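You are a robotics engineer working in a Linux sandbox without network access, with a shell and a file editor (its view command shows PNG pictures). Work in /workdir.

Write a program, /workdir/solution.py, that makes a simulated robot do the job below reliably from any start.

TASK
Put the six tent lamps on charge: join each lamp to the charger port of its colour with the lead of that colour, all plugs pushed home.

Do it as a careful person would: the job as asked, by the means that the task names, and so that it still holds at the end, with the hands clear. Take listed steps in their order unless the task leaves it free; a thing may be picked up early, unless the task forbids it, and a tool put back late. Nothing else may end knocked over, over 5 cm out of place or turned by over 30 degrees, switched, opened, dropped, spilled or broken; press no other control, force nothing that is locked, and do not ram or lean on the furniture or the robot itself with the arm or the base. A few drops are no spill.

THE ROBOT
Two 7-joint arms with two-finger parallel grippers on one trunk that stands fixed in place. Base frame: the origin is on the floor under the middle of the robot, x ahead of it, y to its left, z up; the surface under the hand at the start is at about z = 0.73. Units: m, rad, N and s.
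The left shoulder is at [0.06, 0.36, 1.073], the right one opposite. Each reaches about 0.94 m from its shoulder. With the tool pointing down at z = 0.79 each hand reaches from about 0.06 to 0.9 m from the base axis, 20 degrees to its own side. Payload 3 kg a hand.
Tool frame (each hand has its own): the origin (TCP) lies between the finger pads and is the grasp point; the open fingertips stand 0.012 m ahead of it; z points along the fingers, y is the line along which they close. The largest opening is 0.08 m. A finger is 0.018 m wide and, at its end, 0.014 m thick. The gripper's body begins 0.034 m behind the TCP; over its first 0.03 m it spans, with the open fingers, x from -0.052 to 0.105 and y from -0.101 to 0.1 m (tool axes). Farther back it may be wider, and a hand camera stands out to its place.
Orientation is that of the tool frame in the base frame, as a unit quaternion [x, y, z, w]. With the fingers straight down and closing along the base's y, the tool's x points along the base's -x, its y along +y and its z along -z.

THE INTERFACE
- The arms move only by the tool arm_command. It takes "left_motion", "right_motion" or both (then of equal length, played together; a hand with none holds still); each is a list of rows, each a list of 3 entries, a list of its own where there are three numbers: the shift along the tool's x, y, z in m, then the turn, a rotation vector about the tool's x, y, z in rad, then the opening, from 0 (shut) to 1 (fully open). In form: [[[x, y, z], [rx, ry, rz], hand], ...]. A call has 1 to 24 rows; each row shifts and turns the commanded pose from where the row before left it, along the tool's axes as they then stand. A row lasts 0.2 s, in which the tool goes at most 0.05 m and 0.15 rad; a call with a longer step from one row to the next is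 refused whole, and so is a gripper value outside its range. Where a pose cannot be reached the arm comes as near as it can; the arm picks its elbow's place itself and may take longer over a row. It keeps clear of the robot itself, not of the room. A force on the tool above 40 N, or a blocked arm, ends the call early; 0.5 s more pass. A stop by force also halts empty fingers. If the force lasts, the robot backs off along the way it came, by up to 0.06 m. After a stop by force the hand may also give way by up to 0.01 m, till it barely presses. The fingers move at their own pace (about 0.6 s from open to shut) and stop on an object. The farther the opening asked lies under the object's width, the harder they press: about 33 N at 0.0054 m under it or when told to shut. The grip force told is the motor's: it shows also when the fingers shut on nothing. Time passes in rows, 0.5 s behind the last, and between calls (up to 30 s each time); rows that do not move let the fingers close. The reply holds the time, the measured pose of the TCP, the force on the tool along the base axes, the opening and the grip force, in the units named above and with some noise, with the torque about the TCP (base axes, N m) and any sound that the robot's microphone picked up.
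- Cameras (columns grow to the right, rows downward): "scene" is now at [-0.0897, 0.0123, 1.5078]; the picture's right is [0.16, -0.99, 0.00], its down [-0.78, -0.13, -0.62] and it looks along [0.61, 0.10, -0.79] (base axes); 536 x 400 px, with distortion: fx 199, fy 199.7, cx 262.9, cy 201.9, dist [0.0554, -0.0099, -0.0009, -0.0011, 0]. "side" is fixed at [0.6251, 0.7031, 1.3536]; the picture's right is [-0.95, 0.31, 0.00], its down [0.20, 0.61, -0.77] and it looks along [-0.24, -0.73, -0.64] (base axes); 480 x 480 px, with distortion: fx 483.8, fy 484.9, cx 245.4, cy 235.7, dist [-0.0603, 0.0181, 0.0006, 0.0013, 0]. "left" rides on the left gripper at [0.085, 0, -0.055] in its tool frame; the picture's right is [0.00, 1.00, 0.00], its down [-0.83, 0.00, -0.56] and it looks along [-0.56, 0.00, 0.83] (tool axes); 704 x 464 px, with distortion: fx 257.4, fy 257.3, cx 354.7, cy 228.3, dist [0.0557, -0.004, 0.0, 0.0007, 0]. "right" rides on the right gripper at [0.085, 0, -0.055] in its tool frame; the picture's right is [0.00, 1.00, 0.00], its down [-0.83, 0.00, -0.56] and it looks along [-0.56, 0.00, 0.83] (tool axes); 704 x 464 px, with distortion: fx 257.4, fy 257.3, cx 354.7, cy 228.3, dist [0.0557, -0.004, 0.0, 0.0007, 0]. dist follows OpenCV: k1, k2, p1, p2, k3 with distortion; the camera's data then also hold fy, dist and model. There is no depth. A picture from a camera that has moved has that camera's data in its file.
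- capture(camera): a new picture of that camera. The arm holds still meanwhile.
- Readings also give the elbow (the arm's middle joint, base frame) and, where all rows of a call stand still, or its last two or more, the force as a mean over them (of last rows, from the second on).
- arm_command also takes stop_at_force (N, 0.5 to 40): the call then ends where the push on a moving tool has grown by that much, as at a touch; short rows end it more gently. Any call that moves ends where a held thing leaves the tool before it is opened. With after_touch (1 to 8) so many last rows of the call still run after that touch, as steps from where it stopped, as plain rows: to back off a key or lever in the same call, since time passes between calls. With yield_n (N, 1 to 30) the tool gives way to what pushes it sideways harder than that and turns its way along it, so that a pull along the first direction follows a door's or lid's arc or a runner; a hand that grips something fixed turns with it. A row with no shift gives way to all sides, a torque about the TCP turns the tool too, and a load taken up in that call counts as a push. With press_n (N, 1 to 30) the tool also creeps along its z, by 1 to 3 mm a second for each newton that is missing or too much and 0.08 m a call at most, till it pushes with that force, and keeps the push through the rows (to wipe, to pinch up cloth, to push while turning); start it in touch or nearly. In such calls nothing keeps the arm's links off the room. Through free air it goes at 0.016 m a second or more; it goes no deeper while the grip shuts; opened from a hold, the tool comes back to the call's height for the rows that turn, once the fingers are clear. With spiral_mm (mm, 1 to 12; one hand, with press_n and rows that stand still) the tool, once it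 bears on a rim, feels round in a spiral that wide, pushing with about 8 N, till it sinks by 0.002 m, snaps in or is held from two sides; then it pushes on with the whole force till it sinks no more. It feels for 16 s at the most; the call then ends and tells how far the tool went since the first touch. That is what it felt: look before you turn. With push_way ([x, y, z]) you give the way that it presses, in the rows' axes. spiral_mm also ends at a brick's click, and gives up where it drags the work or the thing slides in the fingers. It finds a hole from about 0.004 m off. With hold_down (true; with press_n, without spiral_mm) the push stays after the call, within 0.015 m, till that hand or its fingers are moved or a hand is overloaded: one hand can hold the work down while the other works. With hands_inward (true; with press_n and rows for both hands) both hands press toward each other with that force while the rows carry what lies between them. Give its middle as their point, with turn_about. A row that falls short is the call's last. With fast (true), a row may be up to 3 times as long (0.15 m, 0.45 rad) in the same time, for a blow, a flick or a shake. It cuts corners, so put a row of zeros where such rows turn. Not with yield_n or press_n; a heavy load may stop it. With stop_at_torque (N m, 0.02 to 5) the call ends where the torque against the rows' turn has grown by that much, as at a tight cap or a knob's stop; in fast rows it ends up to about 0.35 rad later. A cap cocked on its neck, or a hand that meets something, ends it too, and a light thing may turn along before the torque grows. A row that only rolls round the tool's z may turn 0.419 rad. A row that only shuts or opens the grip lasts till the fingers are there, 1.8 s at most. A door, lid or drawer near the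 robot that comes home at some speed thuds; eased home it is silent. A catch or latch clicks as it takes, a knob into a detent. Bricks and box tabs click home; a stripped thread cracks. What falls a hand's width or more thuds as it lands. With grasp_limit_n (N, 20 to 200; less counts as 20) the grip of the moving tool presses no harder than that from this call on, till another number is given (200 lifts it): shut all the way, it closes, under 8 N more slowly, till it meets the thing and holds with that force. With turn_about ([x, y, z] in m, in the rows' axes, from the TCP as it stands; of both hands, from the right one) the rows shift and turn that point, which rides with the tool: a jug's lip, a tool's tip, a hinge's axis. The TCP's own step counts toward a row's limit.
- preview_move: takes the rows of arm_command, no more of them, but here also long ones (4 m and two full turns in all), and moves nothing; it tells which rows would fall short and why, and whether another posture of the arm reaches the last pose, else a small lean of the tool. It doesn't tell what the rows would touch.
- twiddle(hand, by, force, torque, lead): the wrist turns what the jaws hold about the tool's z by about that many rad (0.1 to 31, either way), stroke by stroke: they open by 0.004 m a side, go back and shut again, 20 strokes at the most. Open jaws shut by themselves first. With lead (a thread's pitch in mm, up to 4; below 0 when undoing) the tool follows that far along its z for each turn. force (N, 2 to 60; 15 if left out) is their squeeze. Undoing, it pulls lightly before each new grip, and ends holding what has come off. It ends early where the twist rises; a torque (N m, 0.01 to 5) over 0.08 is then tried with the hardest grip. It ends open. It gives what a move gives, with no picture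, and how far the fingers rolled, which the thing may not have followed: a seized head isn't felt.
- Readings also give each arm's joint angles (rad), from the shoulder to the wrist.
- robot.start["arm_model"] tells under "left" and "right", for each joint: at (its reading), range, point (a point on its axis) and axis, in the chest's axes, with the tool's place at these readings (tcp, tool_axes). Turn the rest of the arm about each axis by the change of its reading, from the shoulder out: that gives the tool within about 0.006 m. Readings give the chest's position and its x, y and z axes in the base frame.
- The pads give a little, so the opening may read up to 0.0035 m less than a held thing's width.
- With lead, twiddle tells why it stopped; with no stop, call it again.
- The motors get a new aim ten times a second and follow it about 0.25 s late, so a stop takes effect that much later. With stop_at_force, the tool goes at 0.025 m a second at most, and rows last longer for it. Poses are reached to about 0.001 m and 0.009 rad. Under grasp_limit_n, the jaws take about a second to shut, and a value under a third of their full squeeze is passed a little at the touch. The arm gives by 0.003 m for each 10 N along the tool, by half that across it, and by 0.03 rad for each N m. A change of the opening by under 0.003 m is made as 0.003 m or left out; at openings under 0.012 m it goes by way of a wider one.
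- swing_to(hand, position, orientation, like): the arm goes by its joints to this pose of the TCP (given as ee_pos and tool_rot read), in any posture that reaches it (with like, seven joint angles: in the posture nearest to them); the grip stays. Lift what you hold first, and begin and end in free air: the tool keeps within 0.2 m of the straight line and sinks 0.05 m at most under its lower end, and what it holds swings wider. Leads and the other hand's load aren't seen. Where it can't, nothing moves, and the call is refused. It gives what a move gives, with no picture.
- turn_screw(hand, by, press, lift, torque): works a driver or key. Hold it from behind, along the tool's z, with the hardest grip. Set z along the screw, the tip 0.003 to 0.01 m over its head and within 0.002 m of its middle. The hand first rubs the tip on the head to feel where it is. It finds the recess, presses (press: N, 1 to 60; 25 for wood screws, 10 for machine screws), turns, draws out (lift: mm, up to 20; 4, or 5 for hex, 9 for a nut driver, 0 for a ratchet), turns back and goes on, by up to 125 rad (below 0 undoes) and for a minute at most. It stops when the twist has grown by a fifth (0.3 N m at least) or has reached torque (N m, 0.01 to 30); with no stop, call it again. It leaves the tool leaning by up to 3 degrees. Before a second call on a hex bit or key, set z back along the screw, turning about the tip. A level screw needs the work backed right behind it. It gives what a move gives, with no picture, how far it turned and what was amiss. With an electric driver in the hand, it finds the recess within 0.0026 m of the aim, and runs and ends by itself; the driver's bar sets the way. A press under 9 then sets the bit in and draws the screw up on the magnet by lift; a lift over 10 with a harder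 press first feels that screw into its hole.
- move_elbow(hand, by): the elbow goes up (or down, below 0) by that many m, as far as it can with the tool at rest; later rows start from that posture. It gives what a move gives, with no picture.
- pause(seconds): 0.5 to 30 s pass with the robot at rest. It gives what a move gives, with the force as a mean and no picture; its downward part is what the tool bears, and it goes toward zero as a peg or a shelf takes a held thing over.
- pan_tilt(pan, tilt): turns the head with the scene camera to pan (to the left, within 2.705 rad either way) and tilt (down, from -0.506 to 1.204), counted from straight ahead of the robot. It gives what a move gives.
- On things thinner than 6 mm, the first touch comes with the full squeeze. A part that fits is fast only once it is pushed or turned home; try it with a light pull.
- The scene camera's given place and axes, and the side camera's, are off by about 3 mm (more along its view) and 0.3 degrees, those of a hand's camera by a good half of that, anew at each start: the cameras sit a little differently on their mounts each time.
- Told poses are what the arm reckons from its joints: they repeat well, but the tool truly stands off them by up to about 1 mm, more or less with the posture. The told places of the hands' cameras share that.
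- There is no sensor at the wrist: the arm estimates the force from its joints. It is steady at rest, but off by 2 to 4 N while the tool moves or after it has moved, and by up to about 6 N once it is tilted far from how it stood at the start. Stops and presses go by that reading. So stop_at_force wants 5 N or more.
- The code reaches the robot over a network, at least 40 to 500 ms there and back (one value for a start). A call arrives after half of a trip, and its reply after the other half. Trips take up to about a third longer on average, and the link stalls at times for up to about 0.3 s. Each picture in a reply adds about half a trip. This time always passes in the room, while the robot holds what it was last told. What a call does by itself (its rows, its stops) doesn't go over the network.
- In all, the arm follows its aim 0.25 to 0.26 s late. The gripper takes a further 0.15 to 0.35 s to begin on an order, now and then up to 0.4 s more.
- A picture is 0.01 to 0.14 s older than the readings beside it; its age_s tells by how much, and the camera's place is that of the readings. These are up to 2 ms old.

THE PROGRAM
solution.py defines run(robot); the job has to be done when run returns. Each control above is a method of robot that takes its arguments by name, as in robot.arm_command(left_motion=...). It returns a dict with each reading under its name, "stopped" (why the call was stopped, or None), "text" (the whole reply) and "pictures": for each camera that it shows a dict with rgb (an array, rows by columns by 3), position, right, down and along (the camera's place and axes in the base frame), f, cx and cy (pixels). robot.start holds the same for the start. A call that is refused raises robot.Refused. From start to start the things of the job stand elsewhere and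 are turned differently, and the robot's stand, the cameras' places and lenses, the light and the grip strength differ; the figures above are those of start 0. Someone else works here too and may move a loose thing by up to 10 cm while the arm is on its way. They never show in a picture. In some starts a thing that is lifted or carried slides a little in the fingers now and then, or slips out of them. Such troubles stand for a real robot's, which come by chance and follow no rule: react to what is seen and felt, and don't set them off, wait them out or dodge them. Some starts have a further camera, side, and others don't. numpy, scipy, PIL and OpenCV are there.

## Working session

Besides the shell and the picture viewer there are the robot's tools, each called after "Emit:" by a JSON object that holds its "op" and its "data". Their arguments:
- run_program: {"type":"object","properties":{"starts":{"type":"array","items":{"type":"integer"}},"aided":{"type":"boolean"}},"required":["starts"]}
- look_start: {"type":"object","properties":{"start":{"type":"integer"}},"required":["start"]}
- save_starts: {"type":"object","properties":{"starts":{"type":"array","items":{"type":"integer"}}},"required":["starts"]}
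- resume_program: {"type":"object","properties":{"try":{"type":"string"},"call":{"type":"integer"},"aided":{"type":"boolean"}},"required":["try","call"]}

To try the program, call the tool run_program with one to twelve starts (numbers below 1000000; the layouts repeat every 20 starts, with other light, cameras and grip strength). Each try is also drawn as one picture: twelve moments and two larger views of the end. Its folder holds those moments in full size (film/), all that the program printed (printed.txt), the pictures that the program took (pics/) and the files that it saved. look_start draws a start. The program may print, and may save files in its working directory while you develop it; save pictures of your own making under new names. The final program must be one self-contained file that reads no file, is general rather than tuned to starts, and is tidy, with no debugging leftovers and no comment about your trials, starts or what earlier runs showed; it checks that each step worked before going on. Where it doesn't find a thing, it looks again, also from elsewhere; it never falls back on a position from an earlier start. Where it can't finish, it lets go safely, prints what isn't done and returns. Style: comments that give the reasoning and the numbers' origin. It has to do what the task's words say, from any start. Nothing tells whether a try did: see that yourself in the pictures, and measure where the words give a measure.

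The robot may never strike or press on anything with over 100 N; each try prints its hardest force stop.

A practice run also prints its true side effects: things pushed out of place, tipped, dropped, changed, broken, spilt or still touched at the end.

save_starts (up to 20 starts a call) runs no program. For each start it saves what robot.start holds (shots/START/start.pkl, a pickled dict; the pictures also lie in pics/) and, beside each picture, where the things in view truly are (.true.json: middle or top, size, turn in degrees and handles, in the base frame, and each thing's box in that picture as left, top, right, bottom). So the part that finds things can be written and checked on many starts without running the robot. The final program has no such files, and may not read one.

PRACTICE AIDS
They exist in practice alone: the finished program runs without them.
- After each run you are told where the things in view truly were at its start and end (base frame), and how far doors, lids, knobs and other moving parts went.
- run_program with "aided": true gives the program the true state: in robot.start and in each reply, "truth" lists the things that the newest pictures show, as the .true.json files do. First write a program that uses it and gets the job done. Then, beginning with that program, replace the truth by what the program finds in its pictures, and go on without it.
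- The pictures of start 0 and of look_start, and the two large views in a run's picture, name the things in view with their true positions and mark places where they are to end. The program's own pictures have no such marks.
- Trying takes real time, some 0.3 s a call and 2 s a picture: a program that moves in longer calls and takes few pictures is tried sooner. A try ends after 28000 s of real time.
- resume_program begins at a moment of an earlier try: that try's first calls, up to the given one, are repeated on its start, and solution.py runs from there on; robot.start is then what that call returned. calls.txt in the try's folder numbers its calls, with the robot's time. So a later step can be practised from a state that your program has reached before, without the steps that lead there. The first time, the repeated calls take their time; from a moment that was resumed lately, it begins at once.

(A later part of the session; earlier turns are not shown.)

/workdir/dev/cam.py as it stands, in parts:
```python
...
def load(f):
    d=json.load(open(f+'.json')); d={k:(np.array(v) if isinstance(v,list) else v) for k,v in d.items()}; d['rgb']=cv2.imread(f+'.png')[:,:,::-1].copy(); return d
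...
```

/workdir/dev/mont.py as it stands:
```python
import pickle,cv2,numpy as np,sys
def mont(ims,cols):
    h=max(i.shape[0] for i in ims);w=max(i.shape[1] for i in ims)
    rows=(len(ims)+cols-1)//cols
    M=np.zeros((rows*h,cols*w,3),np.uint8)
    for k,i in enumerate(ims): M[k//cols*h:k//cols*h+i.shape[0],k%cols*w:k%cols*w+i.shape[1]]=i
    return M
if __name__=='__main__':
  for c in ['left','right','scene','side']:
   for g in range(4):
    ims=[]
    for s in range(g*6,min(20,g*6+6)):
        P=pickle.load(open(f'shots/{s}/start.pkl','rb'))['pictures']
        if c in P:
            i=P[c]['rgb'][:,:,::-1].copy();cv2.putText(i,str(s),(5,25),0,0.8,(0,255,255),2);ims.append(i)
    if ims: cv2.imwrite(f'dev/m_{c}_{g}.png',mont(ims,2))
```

Emit:
{"op": "run_program", "data": {"starts": [1,2,3,4,5,6,9,10,11,12,18,19], "aided": true}}

```text
start 1: the program ran to its end; ended at 27 s after 21 calls; force stops 0; side effects: none; picture: runs/008_start1/film.png
truly, at the start (base frame, m): red lead middle [0.466, -0.209, 0.733]; red plug middle [0.482, -0.076, 0.736], turned 81.0 degrees; red plug middle [0.515, -0.084, 0.736], turned 45.0 degrees; yellow lead middle [0.298, 0.302, 0.728]; yellow plug middle [0.336, 0.173, 0.736], turned -124.0 degrees; yellow plug middle [0.367, 0.187, 0.736], turned -160.0 degrees; green lead middle [0.412, -0.082, 0.737]; green plug middle [0.343, 0.031, 0.736], turned 93.0 degrees; green plug middle [0.375, 0.043, 0.736], turned -70.0 degrees; blue lead middle [0.482, 0.282, 0.733]; blue plug middle [0.483, 0.148, 0.736], turned 112.0 degrees; blue plug middle [0.516, 0.153, 0.736], turned 78.0 degrees; orange lead middle [0.411, -0.159, 0.733]; orange plug middle [0.402, -0.025, 0.736], turned -70.0 degrees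; orange plug middle [0.436, -0.027, 0.736], turned 86.0 degrees; white lead middle [0.429, 0.175, 0.733]
truly, at the end (base frame, m): red lead middle [0.466, -0.209, 0.733]; red plug middle [0.482, -0.076, 0.736], turned 81.0 degrees; red plug middle [0.515, -0.084, 0.736], turned 45.0 degrees; yellow lead middle [0.298, 0.302, 0.728]; yellow plug middle [0.336, 0.173, 0.736], turned -124.0 degrees; yellow plug middle [0.367, 0.187, 0.736], turned -160.0 degrees; green lead middle [0.412, -0.082, 0.737]; green plug middle [0.343, 0.031, 0.736], turned 93.0 degrees; green plug middle [0.375, 0.043, 0.736], turned -70.0 degrees; blue lead middle [0.482, 0.282, 0.733]; blue plug middle [0.483, 0.148, 0.736], turned 112.0 degrees; blue plug middle [0.516, 0.153, 0.736], turned 78.0 degrees; orange lead middle [0.411, -0.159, 0.733]; orange plug middle [0.402, -0.025, 0.736], turned -70.0 degrees; orange plug middle [0.436, -0.027, 0.736], turned 86.0 degrees; white lead middle [0.429, 0.175, 0.733]

start 2: the program ran to its end; ended at 23 s after 21 calls; force stops 0; side effects: none; picture: runs/008_start2/film.png
truly, at the start (base frame, m): red lead middle [0.708, -0.139, 0.733]; red plug middle [0.681, -0.008, 0.736], turned 123.0 degrees; red plug middle [0.715, -0.005, 0.736], turned 60.0 degrees; yellow lead middle [0.57, 0.23, 0.733]; yellow plug middle [0.55, 0.098, 0.736], turned -124.0 degrees; yellow plug middle [0.584, 0.097, 0.736], turned 91.0 degrees; green lead middle [0.578, -0.18, 0.734]; green plug middle [0.532, -0.053, 0.736], turned 101.0 degrees; green plug middle [0.564, -0.048, 0.736], turned 76.0 degrees; blue lead middle [0.696, 0.242, 0.733]; blue plug middle [0.679, 0.109, 0.736], turned -93.0 degrees; blue plug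 middle [0.713, 0.109, 0.736], turned -80.0 degrees; orange lead middle [0.558, -0.198, 0.733]; orange plug middle [0.622, -0.081, 0.737], turned -119.0 degrees; orange plug middle [0.65, -0.1, 0.736], turned 27.0 degrees; white lead middle [0.586, 0.292, 0.734]
truly, at the end (base frame, m): red lead middle [0.708, -0.139, 0.733]; red plug middle [0.681, -0.008, 0.736], turned 123.0 degrees; red plug middle [0.715, -0.005, 0.736], turned 60.0 degrees; yellow lead middle [0.57, 0.23, 0.733]; yellow plug middle [0.55, 0.098, 0.736], turned -124.0 degrees; yellow plug middle [0.584, 0.097, 0.736], turned 91.0 degrees; green lead middle [0.578, -0.18, 0.734]; green plug middle [0.532, -0.053, 0.736], turned 101.0 degrees; green plug middle [0.564, -0.048, 0.736], turned 76.0 degrees; blue lead middle [0.696, 0.242, 0.733]; blue plug middle [0.679, 0.109, 0.736], turned -93.0 degrees; blue plug middle [0.713, 0.109, 0.736], turned -80.0 degrees; orange lead middle [0.558, -0.198, 0.733]; orange plug middle [0.622, -0.081, 0.737], turned -119.0 degrees; orange plug middle [0.65, -0.1, 0.736], turned 27.0 degrees; white lead middle [0.586, 0.292, 0.734]

start 3: the program ran to its end; ended at 23 s after 21 calls; force stops 0; side effects: none; picture: runs/008_start3/film.png
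truly, at the start (base frame, m): red lead middle [0.554, -0.158, 0.733]; red plug middle [0.539, -0.028, 0.736], turned 124.0 degrees; red plug middle [0.572, -0.023, 0.736], turned 76.0 degrees; yellow lead middle [0.381, 0.208, 0.733]; yellow plug middle [0.38, 0.074, 0.736], turned 98.0 degrees; yellow plug middle [0.414, 0.078, 0.736], turned 144.0 degrees; green lead middle [0.388, -0.146, 0.733]; green plug middle [0.385, -0.012, 0.736], turned 75.0 degrees; green plug middle [0.419, -0.015, 0.736], turned 103.0 degrees; blue lead middle [0.518, 0.263, 0.733]; blue plug middle [0.531, 0.13, 0.736], turned -177.0 degrees; blue plug middle [0.564, 0.137, 0.736], turned 80.0 degrees; orange lead middle [0.455, -0.199, 0.733]; orange plug middle [0.458, -0.065, 0.736], turned 89.0 degrees; orange plug middle [0.492, -0.07, 0.736], turned 127.0 degrees; white lead middle [0.518, 0.186, 0.736]
truly, at the end (base frame, m): red lead middle [0.554, -0.158, 0.733]; red plug middle [0.539, -0.028, 0.736], turned 124.0 degrees; red plug middle [0.572, -0.023, 0.736], turned 76.0 degrees; yellow lead middle [0.381, 0.208, 0.733]; yellow plug middle [0.38, 0.074, 0.736], turned 98.0 degrees; yellow plug middle [0.414, 0.078, 0.736], turned 144.0 degrees; green lead middle [0.388, -0.146, 0.733]; green plug middle [0.385, -0.012, 0.736], turned 75.0 degrees; green plug middle [0.419, -0.015, 0.736], turned 103.0 degrees; blue lead middle [0.518, 0.263, 0.733]; blue plug middle [0.531, 0.13, 0.736], turned -177.0 degrees; blue plug middle [0.564, 0.137, 0.736], turned 80.0 degrees; orange lead middle [0.455, -0.199, 0.733]; orange plug middle [0.458, -0.065, 0.736], turned 89.0 degrees; orange plug middle [0.492, -0.07, 0.736], turned 127.0 degrees; white lead middle [0.518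, 0.186, 0.736]

start 4: the program ran to its end; ended at 29 s after 21 calls; force stops 0; side effects: none; picture: runs/008_start4/film.png
truly, at the start (base frame, m): red lead middle [0.56, -0.073, 0.733]; red plug middle [0.539, 0.059, 0.736], turned 121.0 degrees; red plug middle [0.573, 0.06, 0.736], turned 58.0 degrees; yellow lead middle [0.423, 0.387, 0.735]; yellow plug middle [0.389, 0.263, 0.736], turned -15.0 degrees; yellow plug middle [0.423, 0.249, 0.736], turned -72.0 degrees; green lead middle [0.389, -0.057, 0.733]; green plug middle [0.384, 0.077, 0.736], turned 76.0 degrees; green plug middle [0.417, 0.074, 0.736], turned 104.0 degrees; blue lead middle [0.526, 0.288, 0.733]; blue plug middle [0.54, 0.155, 0.736], turned 105.0 degrees; blue plug middle [0.573, 0.163, 0.736], turned 96.0 degrees; orange lead middle [0.485, -0.093, 0.733]; orange plug middle [0.462, 0.039, 0.736], turned 100.0 degrees; orange plug middle [0.496, 0.041, 0.736], turned 138.0 degrees; white lead middle [0.45, 0.353, 0.733]
truly, at the end (base frame, m): red lead middle [0.56, -0.073, 0.733]; red plug middle [0.539, 0.059, 0.736], turned 121.0 degrees; red plug middle [0.573, 0.06, 0.736], turned 58.0 degrees; yellow lead middle [0.423, 0.387, 0.735]; yellow plug middle [0.389, 0.263, 0.736], turned -15.0 degrees; yellow plug middle [0.423, 0.249, 0.736], turned -72.0 degrees; green lead middle [0.389, -0.057, 0.733]; green plug middle [0.384, 0.077, 0.736], turned 76.0 degrees; green plug middle [0.417, 0.074, 0.736], turned 104.0 degrees; blue lead middle [0.526, 0.288, 0.733]; blue plug middle [0.54, 0.155, 0.736], turned 105.0 degrees; blue plug middle [0.573, 0.163, 0.736], turned 96.0 degrees; orange lead middle [0.485, -0.093, 0.733]; orange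 plug middle [0.462, 0.039, 0.736], turned 100.0 degrees; orange plug middle [0.496, 0.041, 0.736], turned 138.0 degrees; white lead middle [0.45, 0.353, 0.733]

start 5: the program ran to its end; ended at 31 s after 21 calls; force stops 0; side effects: none; picture: runs/008_start5/film.png
truly, at the start (base frame, m): red lead middle [0.543, -0.24, 0.733]; red plug middle [0.528, -0.107, 0.736], turned 118.0 degrees; red plug middle [0.562, -0.108, 0.736], turned 55.0 degrees; yellow lead middle [0.45, 0.16, 0.735]; yellow plug middle [0.394, 0.066, 0.736], turned -167.0 degrees; yellow plug middle [0.415, 0.015, 0.736], turned -48.0 degrees; green lead middle [0.367, -0.269, 0.732]; green plug middle [0.38, -0.135, 0.736], turned 4.0 degrees; green plug middle [0.413, -0.143, 0.736], turned -13.0 degrees; blue lead middle [0.536, 0.147, 0.733]; blue plug middle [0.528, 0.013, 0.736], turned -69.0 degrees; blue plug middle [0.562, 0.014, 0.736], turned 92.0 degrees; orange lead middle [0.467, -0.204, 0.733]; orange plug middle [0.433, -0.074, 0.736], turned 104.0 degrees; orange plug middle [0.467, -0.07, 0.736], turned 142.0 degrees; white lead middle [0.474, 0.143, 0.734]
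truly, at the end (base frame, m): red lead middle [0.543, -0.24, 0.733]; red plug middle [0.528, -0.107, 0.736], turned 118.0 degrees; red plug middle [0.562, -0.108, 0.736], turned 55.0 degrees; yellow lead middle [0.45, 0.16, 0.735]; yellow plug middle [0.394, 0.066, 0.736], turned -167.0 degrees; yellow plug middle [0.415, 0.015, 0.736], turned -48.0 degrees; green lead middle [0.367, -0.269, 0.732]; green plug middle [0.38, -0.135, 0.736], turned 4.0 degrees; green plug middle [0.413, -0.143, 0.736], turned -13.0 degrees; blue lead middle [0.536, 0.147, 0.733]; blue plug middle [0.528, 0.013, 0.736], turned -69.0 degrees; blue plug middle [0.562, 0.014, 0.736], turned 92.0 degrees; orange lead middle [0.467, -0.204, 0.733]; orange plug middle [0.433, -0.074, 0.736], turned 104.0 degrees; orange plug middle [0.467, -0.07, 0.736], turned 142.0 degrees; white lead middle [0.474, 0.143, 0.734]

start 6: the program ran to its end; ended at 27 s after 21 calls; force stops 0; side effects: none; picture: runs/008_start6/film.png
truly, at the start (base frame, m): red lead middle [0.641, -0.142, 0.733]; red plug middle [0.64, -0.009, 0.736], turned 115.0 degrees; red plug middle [0.672, -0.012, 0.736], turned 156.0 degrees; yellow lead middle [0.507, 0.137, 0.733]; yellow plug middle [0.486, 0.004, 0.736], turned 78.0 degrees; yellow plug middle [0.52, 0.003, 0.736], turned 119.0 degrees; green lead middle [0.565, -0.276, 0.733]; green plug middle [0.503, -0.155, 0.736], turned 111.0 degrees; green plug middle [0.536, -0.147, 0.736], turned -50.0 degrees; blue lead middle [0.62, 0.221, 0.733]; blue plug middle [0.636, 0.088, 0.736], turned -96.0 degrees; blue plug middle [0.669, 0.095, 0.736], turned 102.0 degrees; orange lead middle [0.598, -0.209, 0.734]; orange plug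 middle [0.565, -0.081, 0.736], turned -16.0 degrees; orange plug middle [0.598, -0.074, 0.736], turned -42.0 degrees; white lead middle [0.538, 0.145, 0.743]
truly, at the end (base frame, m): red lead middle [0.641, -0.142, 0.733]; red plug middle [0.64, -0.009, 0.736], turned 115.0 degrees; red plug middle [0.672, -0.012, 0.736], turned 156.0 degrees; yellow lead middle [0.507, 0.137, 0.733]; yellow plug middle [0.486, 0.004, 0.736], turned 78.0 degrees; yellow plug middle [0.52, 0.003, 0.736], turned 119.0 degrees; green lead middle [0.565, -0.276, 0.733]; green plug middle [0.503, -0.155, 0.736], turned 111.0 degrees; green plug middle [0.536, -0.147, 0.736], turned -50.0 degrees; blue lead middle [0.62, 0.221, 0.733]; blue plug middle [0.636, 0.088, 0.736], turned -96.0 degrees; blue plug middle [0.669, 0.095, 0.736], turned 102.0 degrees; orange lead middle [0.598, -0.209, 0.734]; orange plug middle [0.565, -0.081, 0.736], turned -16.0 degrees; orange plug middle [0.598, -0.074, 0.736], turned -42.0 degrees; white lead middle [0.538, 0.145, 0.743]

start 9: the program ran to its end; ended at 25 s after 21 calls; force stops 0; side effects: none; picture: runs/008_start9/film.png
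truly, at the start (base frame, m): red lead middle [0.582, -0.136, 0.733]; red plug middle [0.597, -0.006, 0.736], turned -108.0 degrees; red plug middle [0.623, -0.007, 0.736], turned 81.0 degrees; yellow lead middle [0.477, 0.259, 0.733]; yellow plug middle [0.449, 0.127, 0.736], turned 134.0 degrees; yellow plug middle [0.483, 0.126, 0.736], turned -178.0 degrees; green lead middle [0.415, -0.231, 0.732]; green plug middle [0.439, -0.098, 0.736], turned -22.0 degrees; green plug middle [0.471, -0.109, 0.736], turned -21.0 degrees; blue lead middle [0.599, 0.22, 0.733]; blue plug middle [0.59, 0.086, 0.736], turned 108.0 degrees; blue plug middle [0.624, 0.088, 0.736], turned 74.0 degrees; orange lead middle [0.552, -0.176, 0.733]; orange plug middle [0.518, -0.039, 0.736], turned 74.0 degrees; orange plug middle [0.547, -0.052, 0.736], turned 18.0 degrees; white lead middle [0.488, 0.183, 0.733]
truly, at the end (base frame, m): red lead middle [0.582, -0.136, 0.733]; red plug middle [0.597, -0.006, 0.736], turned -108.0 degrees; red plug middle [0.623, -0.007, 0.736], turned 81.0 degrees; yellow lead middle [0.477, 0.259, 0.733]; yellow plug middle [0.449, 0.127, 0.736], turned 134.0 degrees; yellow plug middle [0.483, 0.126, 0.736], turned -178.0 degrees; green lead middle [0.415, -0.231, 0.732]; green plug middle [0.439, -0.098, 0.736], turned -22.0 degrees; green plug middle [0.471, -0.109, 0.736], turned -21.0 degrees; blue lead middle [0.599, 0.22, 0.733]; blue plug middle [0.59, 0.086, 0.736], turned 108.0 degrees; blue plug middle [0.624, 0.088, 0.736], turned 74.0 degrees; orange lead middle [0.552, -0.176, 0.733]; orange plug middle [0.518, -0.039, 0.736], turned 74.0 degrees; orange plug middle [0.547, -0.052, 0.736], turned 18.0 degrees; white lead middle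 [0.488, 0.183, 0.733]

start 10: the program ran to its end; ended at 24 s after 21 calls; force stops 0; side effects: none; picture: runs/008_start10/film.png
truly, at the start (base frame, m): red lead middle [0.496, -0.142, 0.733]; red plug middle [0.479, -0.009, 0.736], turned -111.0 degrees; red plug middle [0.513, -0.009, 0.736], turned -64.0 degrees; yellow lead middle [0.3, 0.304, 0.732]; yellow plug middle [0.336, 0.176, 0.736], turned 103.0 degrees; yellow plug middle [0.366, 0.187, 0.736], turned -76.0 degrees; green lead middle [0.354, -0.161, 0.733]; green plug middle [0.333, -0.028, 0.736], turned 83.0 degrees; green plug middle [0.367, -0.027, 0.736], turned 111.0 degrees; blue lead middle [0.496, 0.242, 0.733]; blue plug middle [0.479, 0.109, 0.736], turned -93.0 degrees; blue plug middle [0.513, 0.109, 0.736], turned -80.0 degrees; orange lead middle [0.435, -0.099, 0.733]; orange plug middle [0.414, 0.034, 0.736], turned 99.0 degrees; orange plug middle [0.448, 0.035, 0.736], turned 137.0 degrees; white lead middle [0.348, 0.226, 0.734]
truly, at the end (base frame, m): red lead middle [0.496, -0.142, 0.733]; red plug middle [0.479, -0.009, 0.736], turned -111.0 degrees; red plug middle [0.513, -0.009, 0.736], turned -64.0 degrees; yellow lead middle [0.3, 0.304, 0.732]; yellow plug middle [0.336, 0.176, 0.736], turned 103.0 degrees; yellow plug middle [0.366, 0.187, 0.736], turned -76.0 degrees; green lead middle [0.354, -0.161, 0.733]; green plug middle [0.333, -0.028, 0.736], turned 83.0 degrees; green plug middle [0.367, -0.027, 0.736], turned 111.0 degrees; blue lead middle [0.496, 0.242, 0.733]; blue plug middle [0.479, 0.109, 0.736], turned -93.0 degrees; blue plug middle [0.513, 0.109, 0.736], turned -80.0 degrees; orange lead middle [0.435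, -0.099, 0.733]; orange plug middle [0.414, 0.034, 0.736], turned 99.0 degrees; orange plug middle [0.448, 0.035, 0.736], turned 137.0 degrees; white lead middle [0.348, 0.226, 0.734]

start 11: the program ran to its end; ended at 25 s after 21 calls; force stops 0; side effects: none; picture: runs/008_start11/film.png
truly, at the start (base frame, m): red lead middle [0.6, -0.286, 0.733]; red plug middle [0.58, -0.155, 0.736], turned 119.0 degrees; red plug middle [0.614, -0.151, 0.736], turned 77.0 degrees; yellow lead middle [0.508, 0.245, 0.733]; yellow plug middle [0.461, 0.119, 0.736], turned 78.0 degrees; yellow plug middle [0.494, 0.111, 0.736], turned 124.0 degrees; green lead middle [0.465, -0.305, 0.733]; green plug middle [0.447, -0.172, 0.736], turned 82.0 degrees; green plug middle [0.481, -0.172, 0.736], turned 14.0 degrees; blue lead middle [0.6, 0.108, 0.733]; blue plug middle [0.582, -0.025, 0.736], turned 104.0 degrees; blue plug middle [0.616, -0.026, 0.736], turned 70.0 degrees; orange lead middle [0.516, -0.223, 0.733]; orange plug middle [0.509, -0.089, 0.736], turned 77.0 degrees; orange plug middle [0.543, -0.092, 0.736], turned 171.0 degrees; white lead middle [0.511, 0.118, 0.733]
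truly, at the end (base frame, m): red lead middle [0.6, -0.286, 0.733]; red plug middle [0.58, -0.155, 0.736], turned 119.0 degrees; red plug middle [0.614, -0.151, 0.736], turned 77.0 degrees; yellow lead middle [0.508, 0.245, 0.733]; yellow plug middle [0.461, 0.119, 0.736], turned 78.0 degrees; yellow plug middle [0.494, 0.111, 0.736], turned 124.0 degrees; green lead middle [0.465, -0.305, 0.733]; green plug middle [0.447, -0.172, 0.736], turned 82.0 degrees; green plug middle [0.481, -0.172, 0.736], turned 14.0 degrees; blue lead middle [0.6, 0.108, 0.733]; blue plug middle [0.582, -0.025, 0.736], turned 104.0 degrees; blue plug middle [0.616, -0.026, 0.736], turned 70.0 degrees; orange lead middle [0.516, -0.223, 0.733]; orange plug middle [0.509, -0.089, 0.736], turned 77.0 degrees; orange plug middle [0.543, -0.092, 0.736], turned 171.0 degrees; white lead middle [0.511, 0.118, 0.733]

start 12: the program ran to its end; ended at 28 s after 21 calls; force stops 0; side effects: none; picture: runs/008_start12/film.png
truly, at the start (base frame, m): red lead middle [0.497, -0.262, 0.733]; red plug middle [0.473, -0.13, 0.736], turned 122.0 degrees; red plug middle [0.507, -0.128, 0.736], turned 59.0 degrees; yellow lead middle [0.32, 0.203, 0.732]; yellow plug middle [0.341, 0.071, 0.736], turned 174.0 degrees; yellow plug middle [0.373, 0.081, 0.736], turned -176.0 degrees; green lead middle [0.353, -0.258, 0.733]; green plug middle [0.353, -0.123, 0.736], turned 74.0 degrees; green plug middle [0.387, -0.128, 0.736], turned 22.0 degrees; blue lead middle [0.509, 0.196, 0.733]; blue plug middle [0.487, 0.063, 0.736], turned 102.0 degrees; blue plug middle [0.521, 0.062, 0.736], turned 68.0 degrees; orange lead middle [0.416, -0.178, 0.733]; orange plug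 middle [0.384, -0.048, 0.736], turned -171.0 degrees; orange plug middle [0.417, -0.057, 0.736], turned -7.0 degrees; white lead middle [0.433, 0.17, 0.733]
truly, at the end (base frame, m): red lead middle [0.497, -0.262, 0.733]; red plug middle [0.473, -0.13, 0.736], turned 122.0 degrees; red plug middle [0.507, -0.128, 0.736], turned 59.0 degrees; yellow lead middle [0.32, 0.203, 0.732]; yellow plug middle [0.341, 0.071, 0.736], turned 174.0 degrees; yellow plug middle [0.373, 0.081, 0.736], turned -176.0 degrees; green lead middle [0.353, -0.258, 0.733]; green plug middle [0.353, -0.123, 0.736], turned 74.0 degrees; green plug middle [0.387, -0.128, 0.736], turned 22.0 degrees; blue lead middle [0.509, 0.196, 0.733]; blue plug middle [0.487, 0.063, 0.736], turned 102.0 degrees; blue plug middle [0.521, 0.062, 0.736], turned 68.0 degrees; orange lead middle [0.416, -0.178, 0.733]; orange plug middle [0.384, -0.048, 0.736], turned -171.0 degrees; orange plug middle [0.417, -0.057, 0.736], turned -7.0 degrees; white lead middle [0.433, 0.17, 0.733]

start 18: the program ran to its end; ended at 25 s after 21 calls; force stops 0; side effects: none; picture: runs/008_start18/film.png
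truly, at the start (base frame, m): red lead middle [0.539, -0.136, 0.733]; red plug middle [0.534, 0.0, 0.736], turned 138.0 degrees; red plug middle [0.565, -0.008, 0.736], turned -160.0 degrees; yellow lead middle [0.39, 0.35, 0.733]; yellow plug middle [0.408, 0.217, 0.736], turned 106.0 degrees; yellow plug middle [0.44, 0.226, 0.736], turned 152.0 degrees; green lead middle [0.479, -0.151, 0.734]; green plug middle [0.402, -0.041, 0.737], turned -64.0 degrees; green plug middle [0.432, -0.025, 0.736], turned -45.0 degrees; blue lead middle [0.526, 0.277, 0.733]; blue plug middle [0.532, 0.142, 0.736], turned 114.0 degrees; blue plug middle [0.565, 0.148, 0.736], turned 80.0 degrees; orange lead middle [0.461, -0.052, 0.733]; orange plug middle [0.468, 0.082, 0.736], turned -18.0 degrees; orange plug middle [0.501, 0.076, 0.736], turned -5.0 degrees; white lead middle [0.471, 0.283, 0.733]
truly, at the end (base frame, m): red lead middle [0.539, -0.136, 0.733]; red plug middle [0.534, 0.0, 0.736], turned 138.0 degrees; red plug middle [0.565, -0.008, 0.736], turned -160.0 degrees; yellow lead middle [0.39, 0.35, 0.733]; yellow plug middle [0.408, 0.217, 0.736], turned 106.0 degrees; yellow plug middle [0.44, 0.226, 0.736], turned 152.0 degrees; green lead middle [0.479, -0.151, 0.734]; green plug middle [0.402, -0.041, 0.737], turned -64.0 degrees; green plug middle [0.432, -0.025, 0.736], turned -45.0 degrees; blue lead middle [0.526, 0.277, 0.733]; blue plug middle [0.532, 0.142, 0.736], turned 114.0 degrees; blue plug middle [0.565, 0.148, 0.736], turned 80.0 degrees; orange lead middle [0.461, -0.052, 0.733]; orange plug middle [0.468, 0.082, 0.736], turned -18.0 degrees; orange plug middle [0.501, 0.076, 0.736], turned -5.0 degrees; white lead middle [0.471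, 0.283, 0.733]

start 19: the program ran to its end; ended at 24 s after 21 calls; force stops 0; side effects: none; picture: runs/008_start19/film.png
truly, at the start (base frame, m): red lead middle [0.561, -0.09, 0.733]; red plug middle [0.543, 0.043, 0.736], turned -115.0 degrees; red plug middle [0.577, 0.044, 0.736], turned 91.0 degrees; yellow lead middle [0.454, 0.302, 0.733]; yellow plug middle [0.397, 0.187, 0.736], turned 163.0 degrees; yellow plug middle [0.427, 0.166, 0.736], turned 159.0 degrees; green lead middle [0.479, -0.178, 0.734]; green plug middle [0.396, -0.072, 0.736], turned -56.0 degrees; green plug middle [0.424, -0.057, 0.737], turned -61.0 degrees; blue lead middle [0.528, 0.29, 0.733]; blue plug middle [0.528, 0.156, 0.736], turned 6.0 degrees; blue plug middle [0.563, 0.16, 0.736], turned 42.0 degrees; orange lead middle [0.451, -0.083, 0.733]; orange plug middle [0.463, 0.049, 0.736], turned -114.0 degrees; orange plug middle [0.496, 0.044, 0.736], turned 77.0 degrees; white lead middle [0.487, 0.294, 0.736]
truly, at the end (base frame, m): red lead middle [0.561, -0.09, 0.733]; red plug middle [0.543, 0.043, 0.736], turned -115.0 degrees; red plug middle [0.577, 0.044, 0.736], turned 91.0 degrees; yellow lead middle [0.454, 0.302, 0.733]; yellow plug middle [0.397, 0.187, 0.736], turned 163.0 degrees; yellow plug middle [0.427, 0.166, 0.736], turned 159.0 degrees; green lead middle [0.479, -0.178, 0.734]; green plug middle [0.396, -0.072, 0.736], turned -56.0 degrees; green plug middle [0.424, -0.057, 0.737], turned -61.0 degrees; blue lead middle [0.528, 0.29, 0.733]; blue plug middle [0.528, 0.156, 0.736], turned 6.0 degrees; blue plug middle [0.563, 0.16, 0.736], turned 42.0 degrees; orange lead middle [0.451, -0.083, 0.733];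 orange plug middle [0.463, 0.049, 0.736], turned -114.0 degrees; orange plug middle [0.496, 0.044, 0.736], turned 77.0 degrees; white lead middle [0.487, 0.294, 0.736]
```

```bash
cd /workdir; ls runs; cat runs/008*/log.txt | head -40
```

```text
002_start0
003_start0
004_start0
005_start0
005_start20
006_start0
007_start0
008_start1
008_start10
008_start11
008_start12
008_start18
008_start19
008_start2
008_start3
008_start4
008_start5
008_start6
008_start9
left [0.5917 0.2    1.0485 0.     0.2094 0.    ] [ 0.0001  0.0005 -0.0006] [0.155, 0.162, 0.124, 1.888, 0.04, 1.297, 0.267]
right [ 0.5917 -0.2     1.0485  0.      0.2094  0.    ] [0.0001 0.0007 0.0003] [0.223, 0.161, 0.054, 1.888, 0.054, 1.295, 0.253]
['time: 1.3']
left [0.4782 0.2152 0.9315 0.     0.4887 0.    ] [-0.0007 -0.0003 -0.0004] [0.15, 0.152, 0.134, 2.222, 0.119, 1.236, 0.225]
right [ 0.4782 -0.1447  0.9315  0.      0.4887  0.    ] [-0.0006  0.0003 -0.0002] [0.284, 0.216, 0.126, 2.133, 0.171, 1.25, 0.321]
['time: 3.6']
left [0.5836 0.2665 0.9342 0.8727 0.4363 0.    ] [ 0.0002 -0.0001  0.0001] [0.059, 0.271, 0.014, 2.065, 0.384, 1.105, 0.721]
right [ 0.5836 -0.196   0.9342 -0.8727  0.4363  0.    ] [ 0.      0.0001 -0.0001] [0.19, 0.293, 0.005, 2.037, 0.435, 1.077, 0.81]
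['time: 6.7']
left [0.4027 0.2561 0.831  1.3963 0.7854 0.    ] [-0.0009 -0.0006 -0.0006] [-0.026, 0.141, 0.056, 2.69, 1.152, 0.866, 0.405]
right [ 0.4027 -0.1856  0.831  -1.3963  0.7854  0.    ] [ 0.0001 -0.0004 -0.0009] [0.133, 0.162, 0.106, 2.663, 1.312, 0.801, 0.452]
['time: 9.4']
left [0.4027 0.2561 0.931  1.3963 0.7854 0.    ] [-0.001   0.0002 -0.0003] [-0.044, -0.187, 0.035, 2.742, 0.956, 1.031, 0.682]
right [ 0.5611 -0.4     1.0192  0.      0.3491  0.    ] [ 0.0006 -0.0002  0.0003] [-0.038, 0.126, -0.033, 2.0, -0.023, 1.365, -0.063]
['time: 13.9']
left [0.3665 0.22   0.8    1.5359 0.7854 0.    ] [-0.0006 -0.0002 -0.0001] [0.065, 0.188, 0.113, 2.77, 1.522, 0.761, 0.26]
['time: 15.6']
left [0.4315 0.2    0.84   1.5359 0.7854 0.    ] [-0.0003  0.0002  0.0001] [0.08, 0.152, 0.117, 2.639, 1.365, 0.777, 0.504]
['time: 17.1']
right [ 0.5611 -0.4     1.1192  0.      0.3491  0.    ] [0.0001 0.0001 0.0001] [-0.037, 0.056, -0.033, 1.829, -0.023, 1.606, -0.066]
left [0.5611 0.4    1.0192 0.     0.3491 0.    ] [-0.0006  0.0005  0.0005] [-0.068, 0.126, -0.005, 2.0, -0.023, 1.37, -0.061]
['time: 21.2']
right [ 0.374  -0.003   0.8    -1.5359  0.7854  0.    ] [ 0.      0.0004 -0.0003] [0.405, 0.382, 0.349, 2.449, 1.946, 0.503, 0.368]
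['time: 25.0']
left [0.5611 0.4    1.1392 0.     0.3491 0.    ] [0.0001 0.0004 0.0002] [-0.065, 0.051, -0.005, 1.784, -0.024, 1.656, -0.07]
right [ 0.374  -0.003   0.92   -1.5359  0.7854  0.    ] [-0.0001 -0.0003  0.    ] [0.382, -0.007, 0.4, 2.588, 1.628, 0.546, 0.855]
['time: 26.7']
left [0.5917 0.2    1.0485 0.     0.2094 0.    ] [-0.0002  0.0004 -0.    ] [0.161, 0.157, 0.117, 1.895, 0.044, 1.288, 0.264]
right [ 0.5917 -0.2     1.0485  0.      0.2094  0.    ] [-0.0004 -0.0003  0.001 ] [0.129, 0.159, 0.154, 1.89, 0.031, 1.297, 0.272]
['time: 1.9']
left [0.4752 0.23   0.9315 0.     0.4887 0.    ] [ 0.0004  0.0003 -0.0001] [0.143, 0.138, 0.115, 2.239, 0.108, 1.241, 0.201]
right [ 0.4752 -0.13    0.9315  0.      0.4887  0.    ] [ 0.0002 -0.0002  0.0007] [0.206, 0.229, 0.232, 2.122, 0.161, 1.246, 0.361]
['time: 4.3']
left [0.5806 0.2812 0.9342 0.8727 0.4363 0.    ] [0.0001 0.0006 0.0001] [0.047, 0.26, -0.003, 2.077, 0.386, 1.112, 0.691]
right [ 0.5806 -0.1812  0.9342 -0.8727  0.4363  0.    ] [-0.0001  0.      0.0008] [0.124, 0.291, 0.105, 2.042, 0.41, 1.054, 0.857]
['time: 6.5']
left [0.3997 0.2709 0.831  1.3963 0.7854 0.    ] [-0.0003  0.0004 -0.    ] [-0.038, 0.134, 0.024, 2.695, 1.115, 0.88, 0.396]
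right [ 0.3997 -0.1709  0.831  -1.3963  0.7854  0.    ] [-0.0011 -0.0008 -0.0002] [0.065, 0.161, 0.222, 2.667, 1.346, 0.766, 0.454]
['time: 8.4']
left [0.3997 0.2709 0.931  1.3963 0.7854 0.    ] [ 0.0001  0.     -0.0002] [-0.058, -0.194, 0.003, 2.744, 0.916, 1.049, 0.677]
```

```bash
cd /workdir; cat > dev/pk.py <<'E'
import pickle,glob,cv2,numpy as np,sys
from mont import mont
def pk(f): return pickle.load(open(f,'rb'))
def bgr(p): return p['rgb'][:,:,::-1].copy()
if __name__=='__main__':
    cols=int(sys.argv[1]);sc=float(sys.argv[2]);ims=[]
    for g in sys.argv[3:]:
        for f in sorted(glob.glob('/workdir/runs/'+g+'.pkl')):
            i=cv2.resize(bgr(pk(f)),None,fx=sc,fy=sc,interpolation=cv2.INTER_AREA);cv2.putText(i,f.split('runs/')[1][4:-4],(3,14),0,0.5,(255,0,255),1);ims.append(i)
    cv2.imwrite('/workdir/dev/a.png',mont(ims,cols))
E
cd dev; python3 pk.py 3 0.9 '008_start6/p*'
```

```text
(no output)
```

View /workdir/dev/a.png

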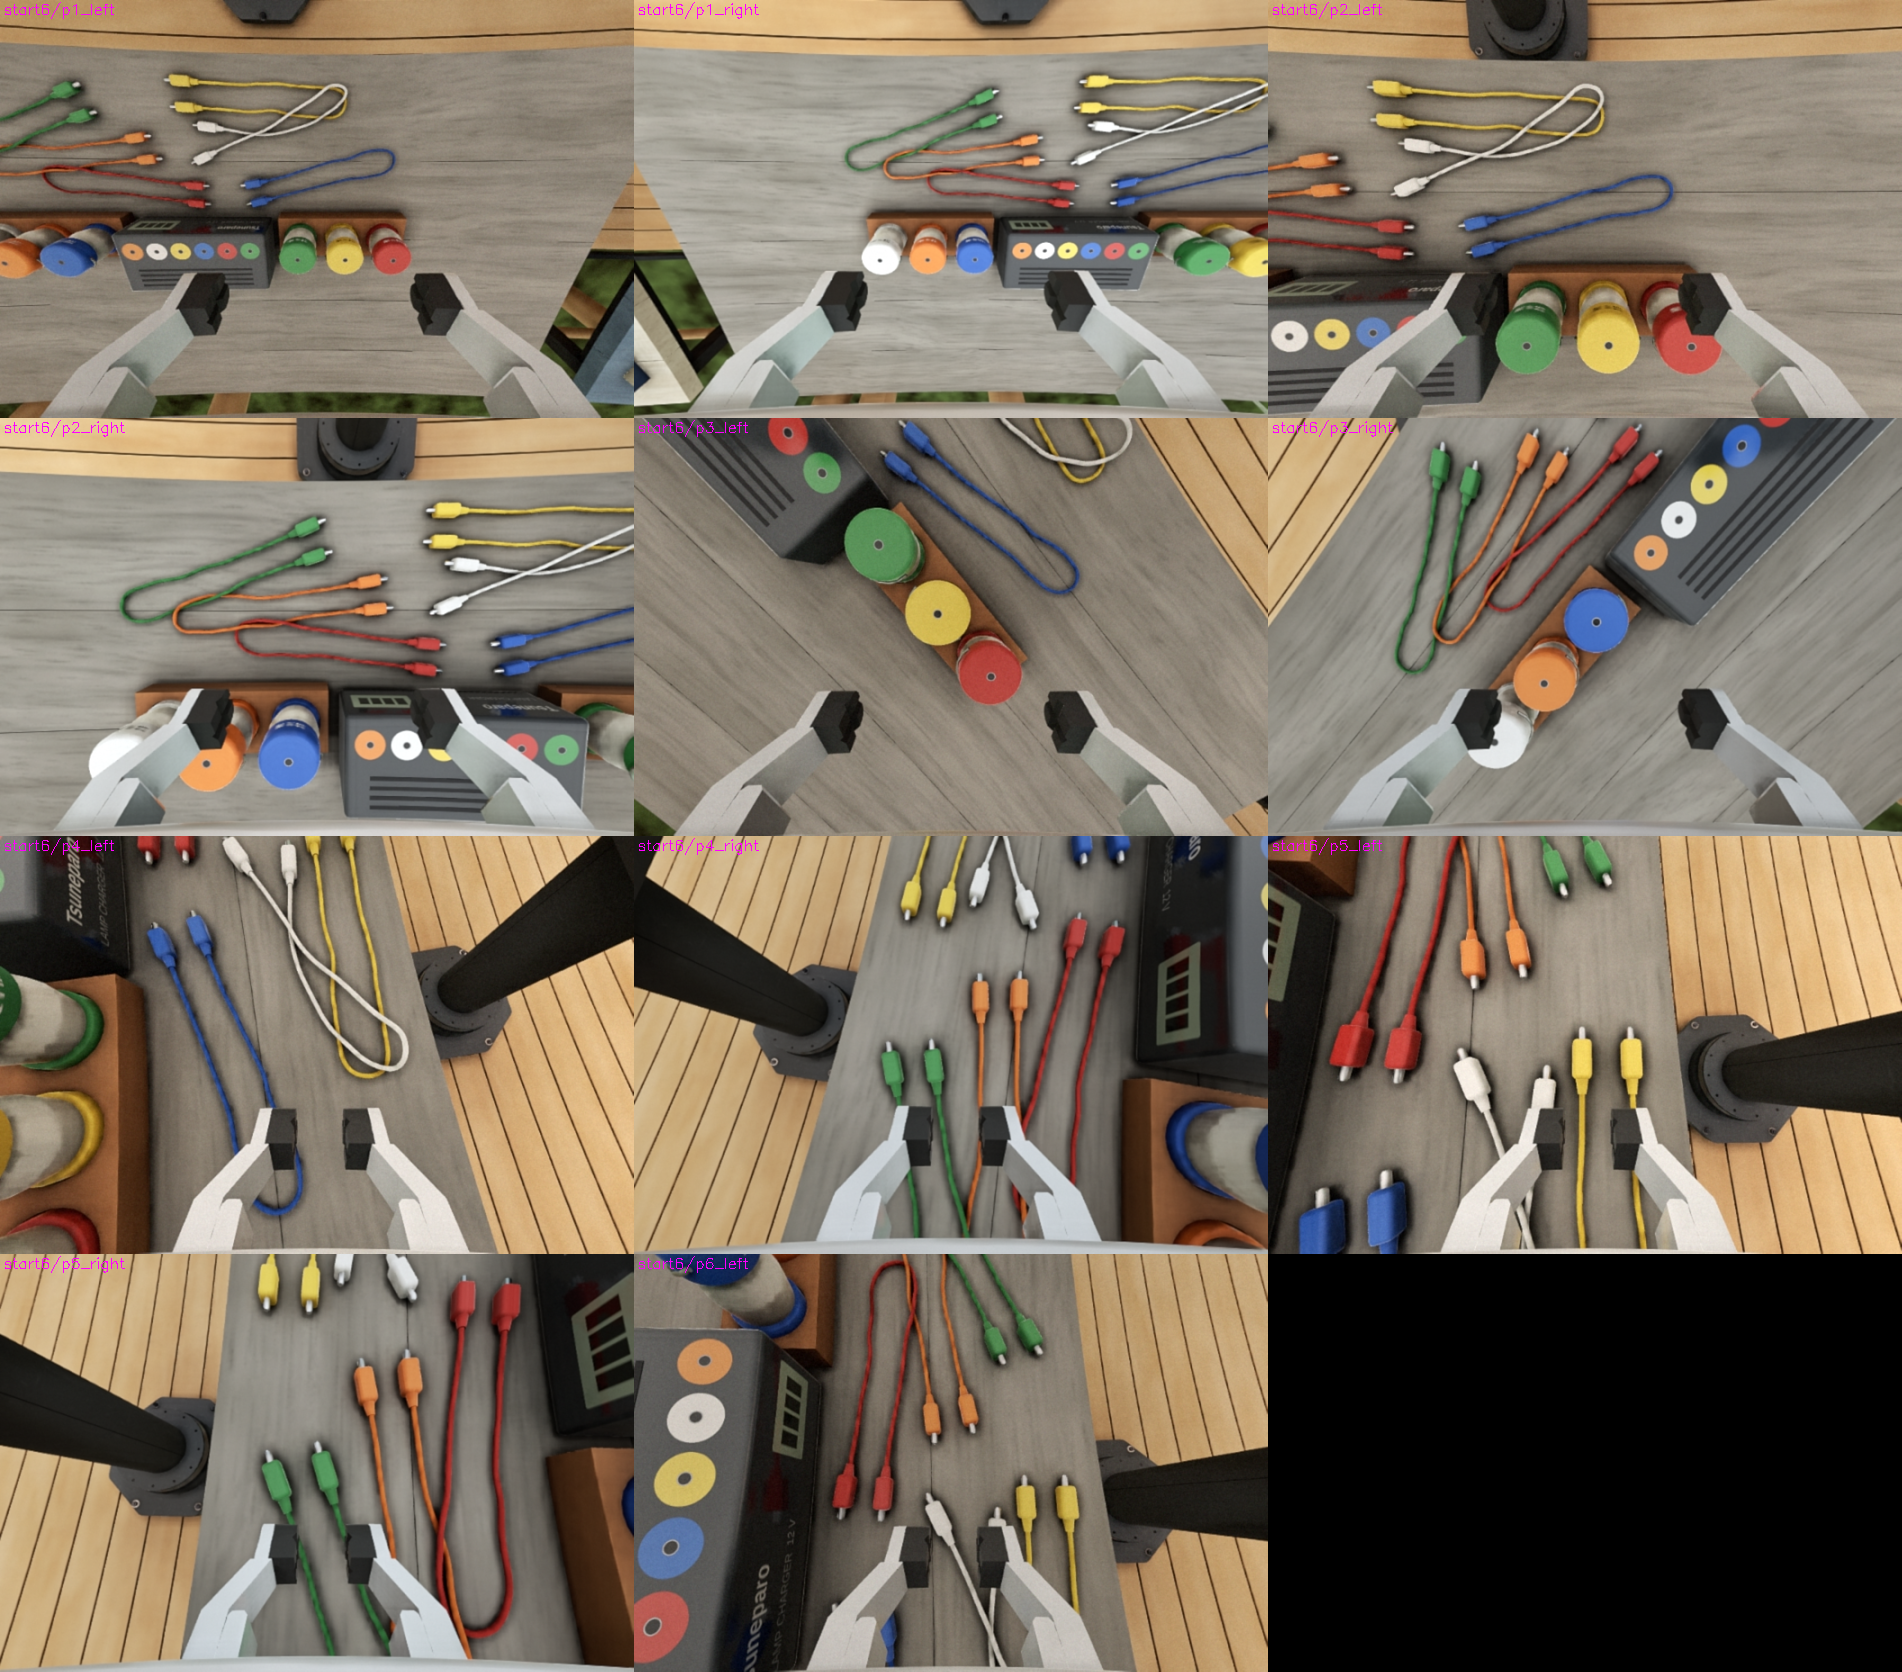

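```bash
cd /workdir/dev; python3 pk.py 4 0.7 '008_start*/p2_left' '008_start1*/p2_right'
```

```text
(no output)
```

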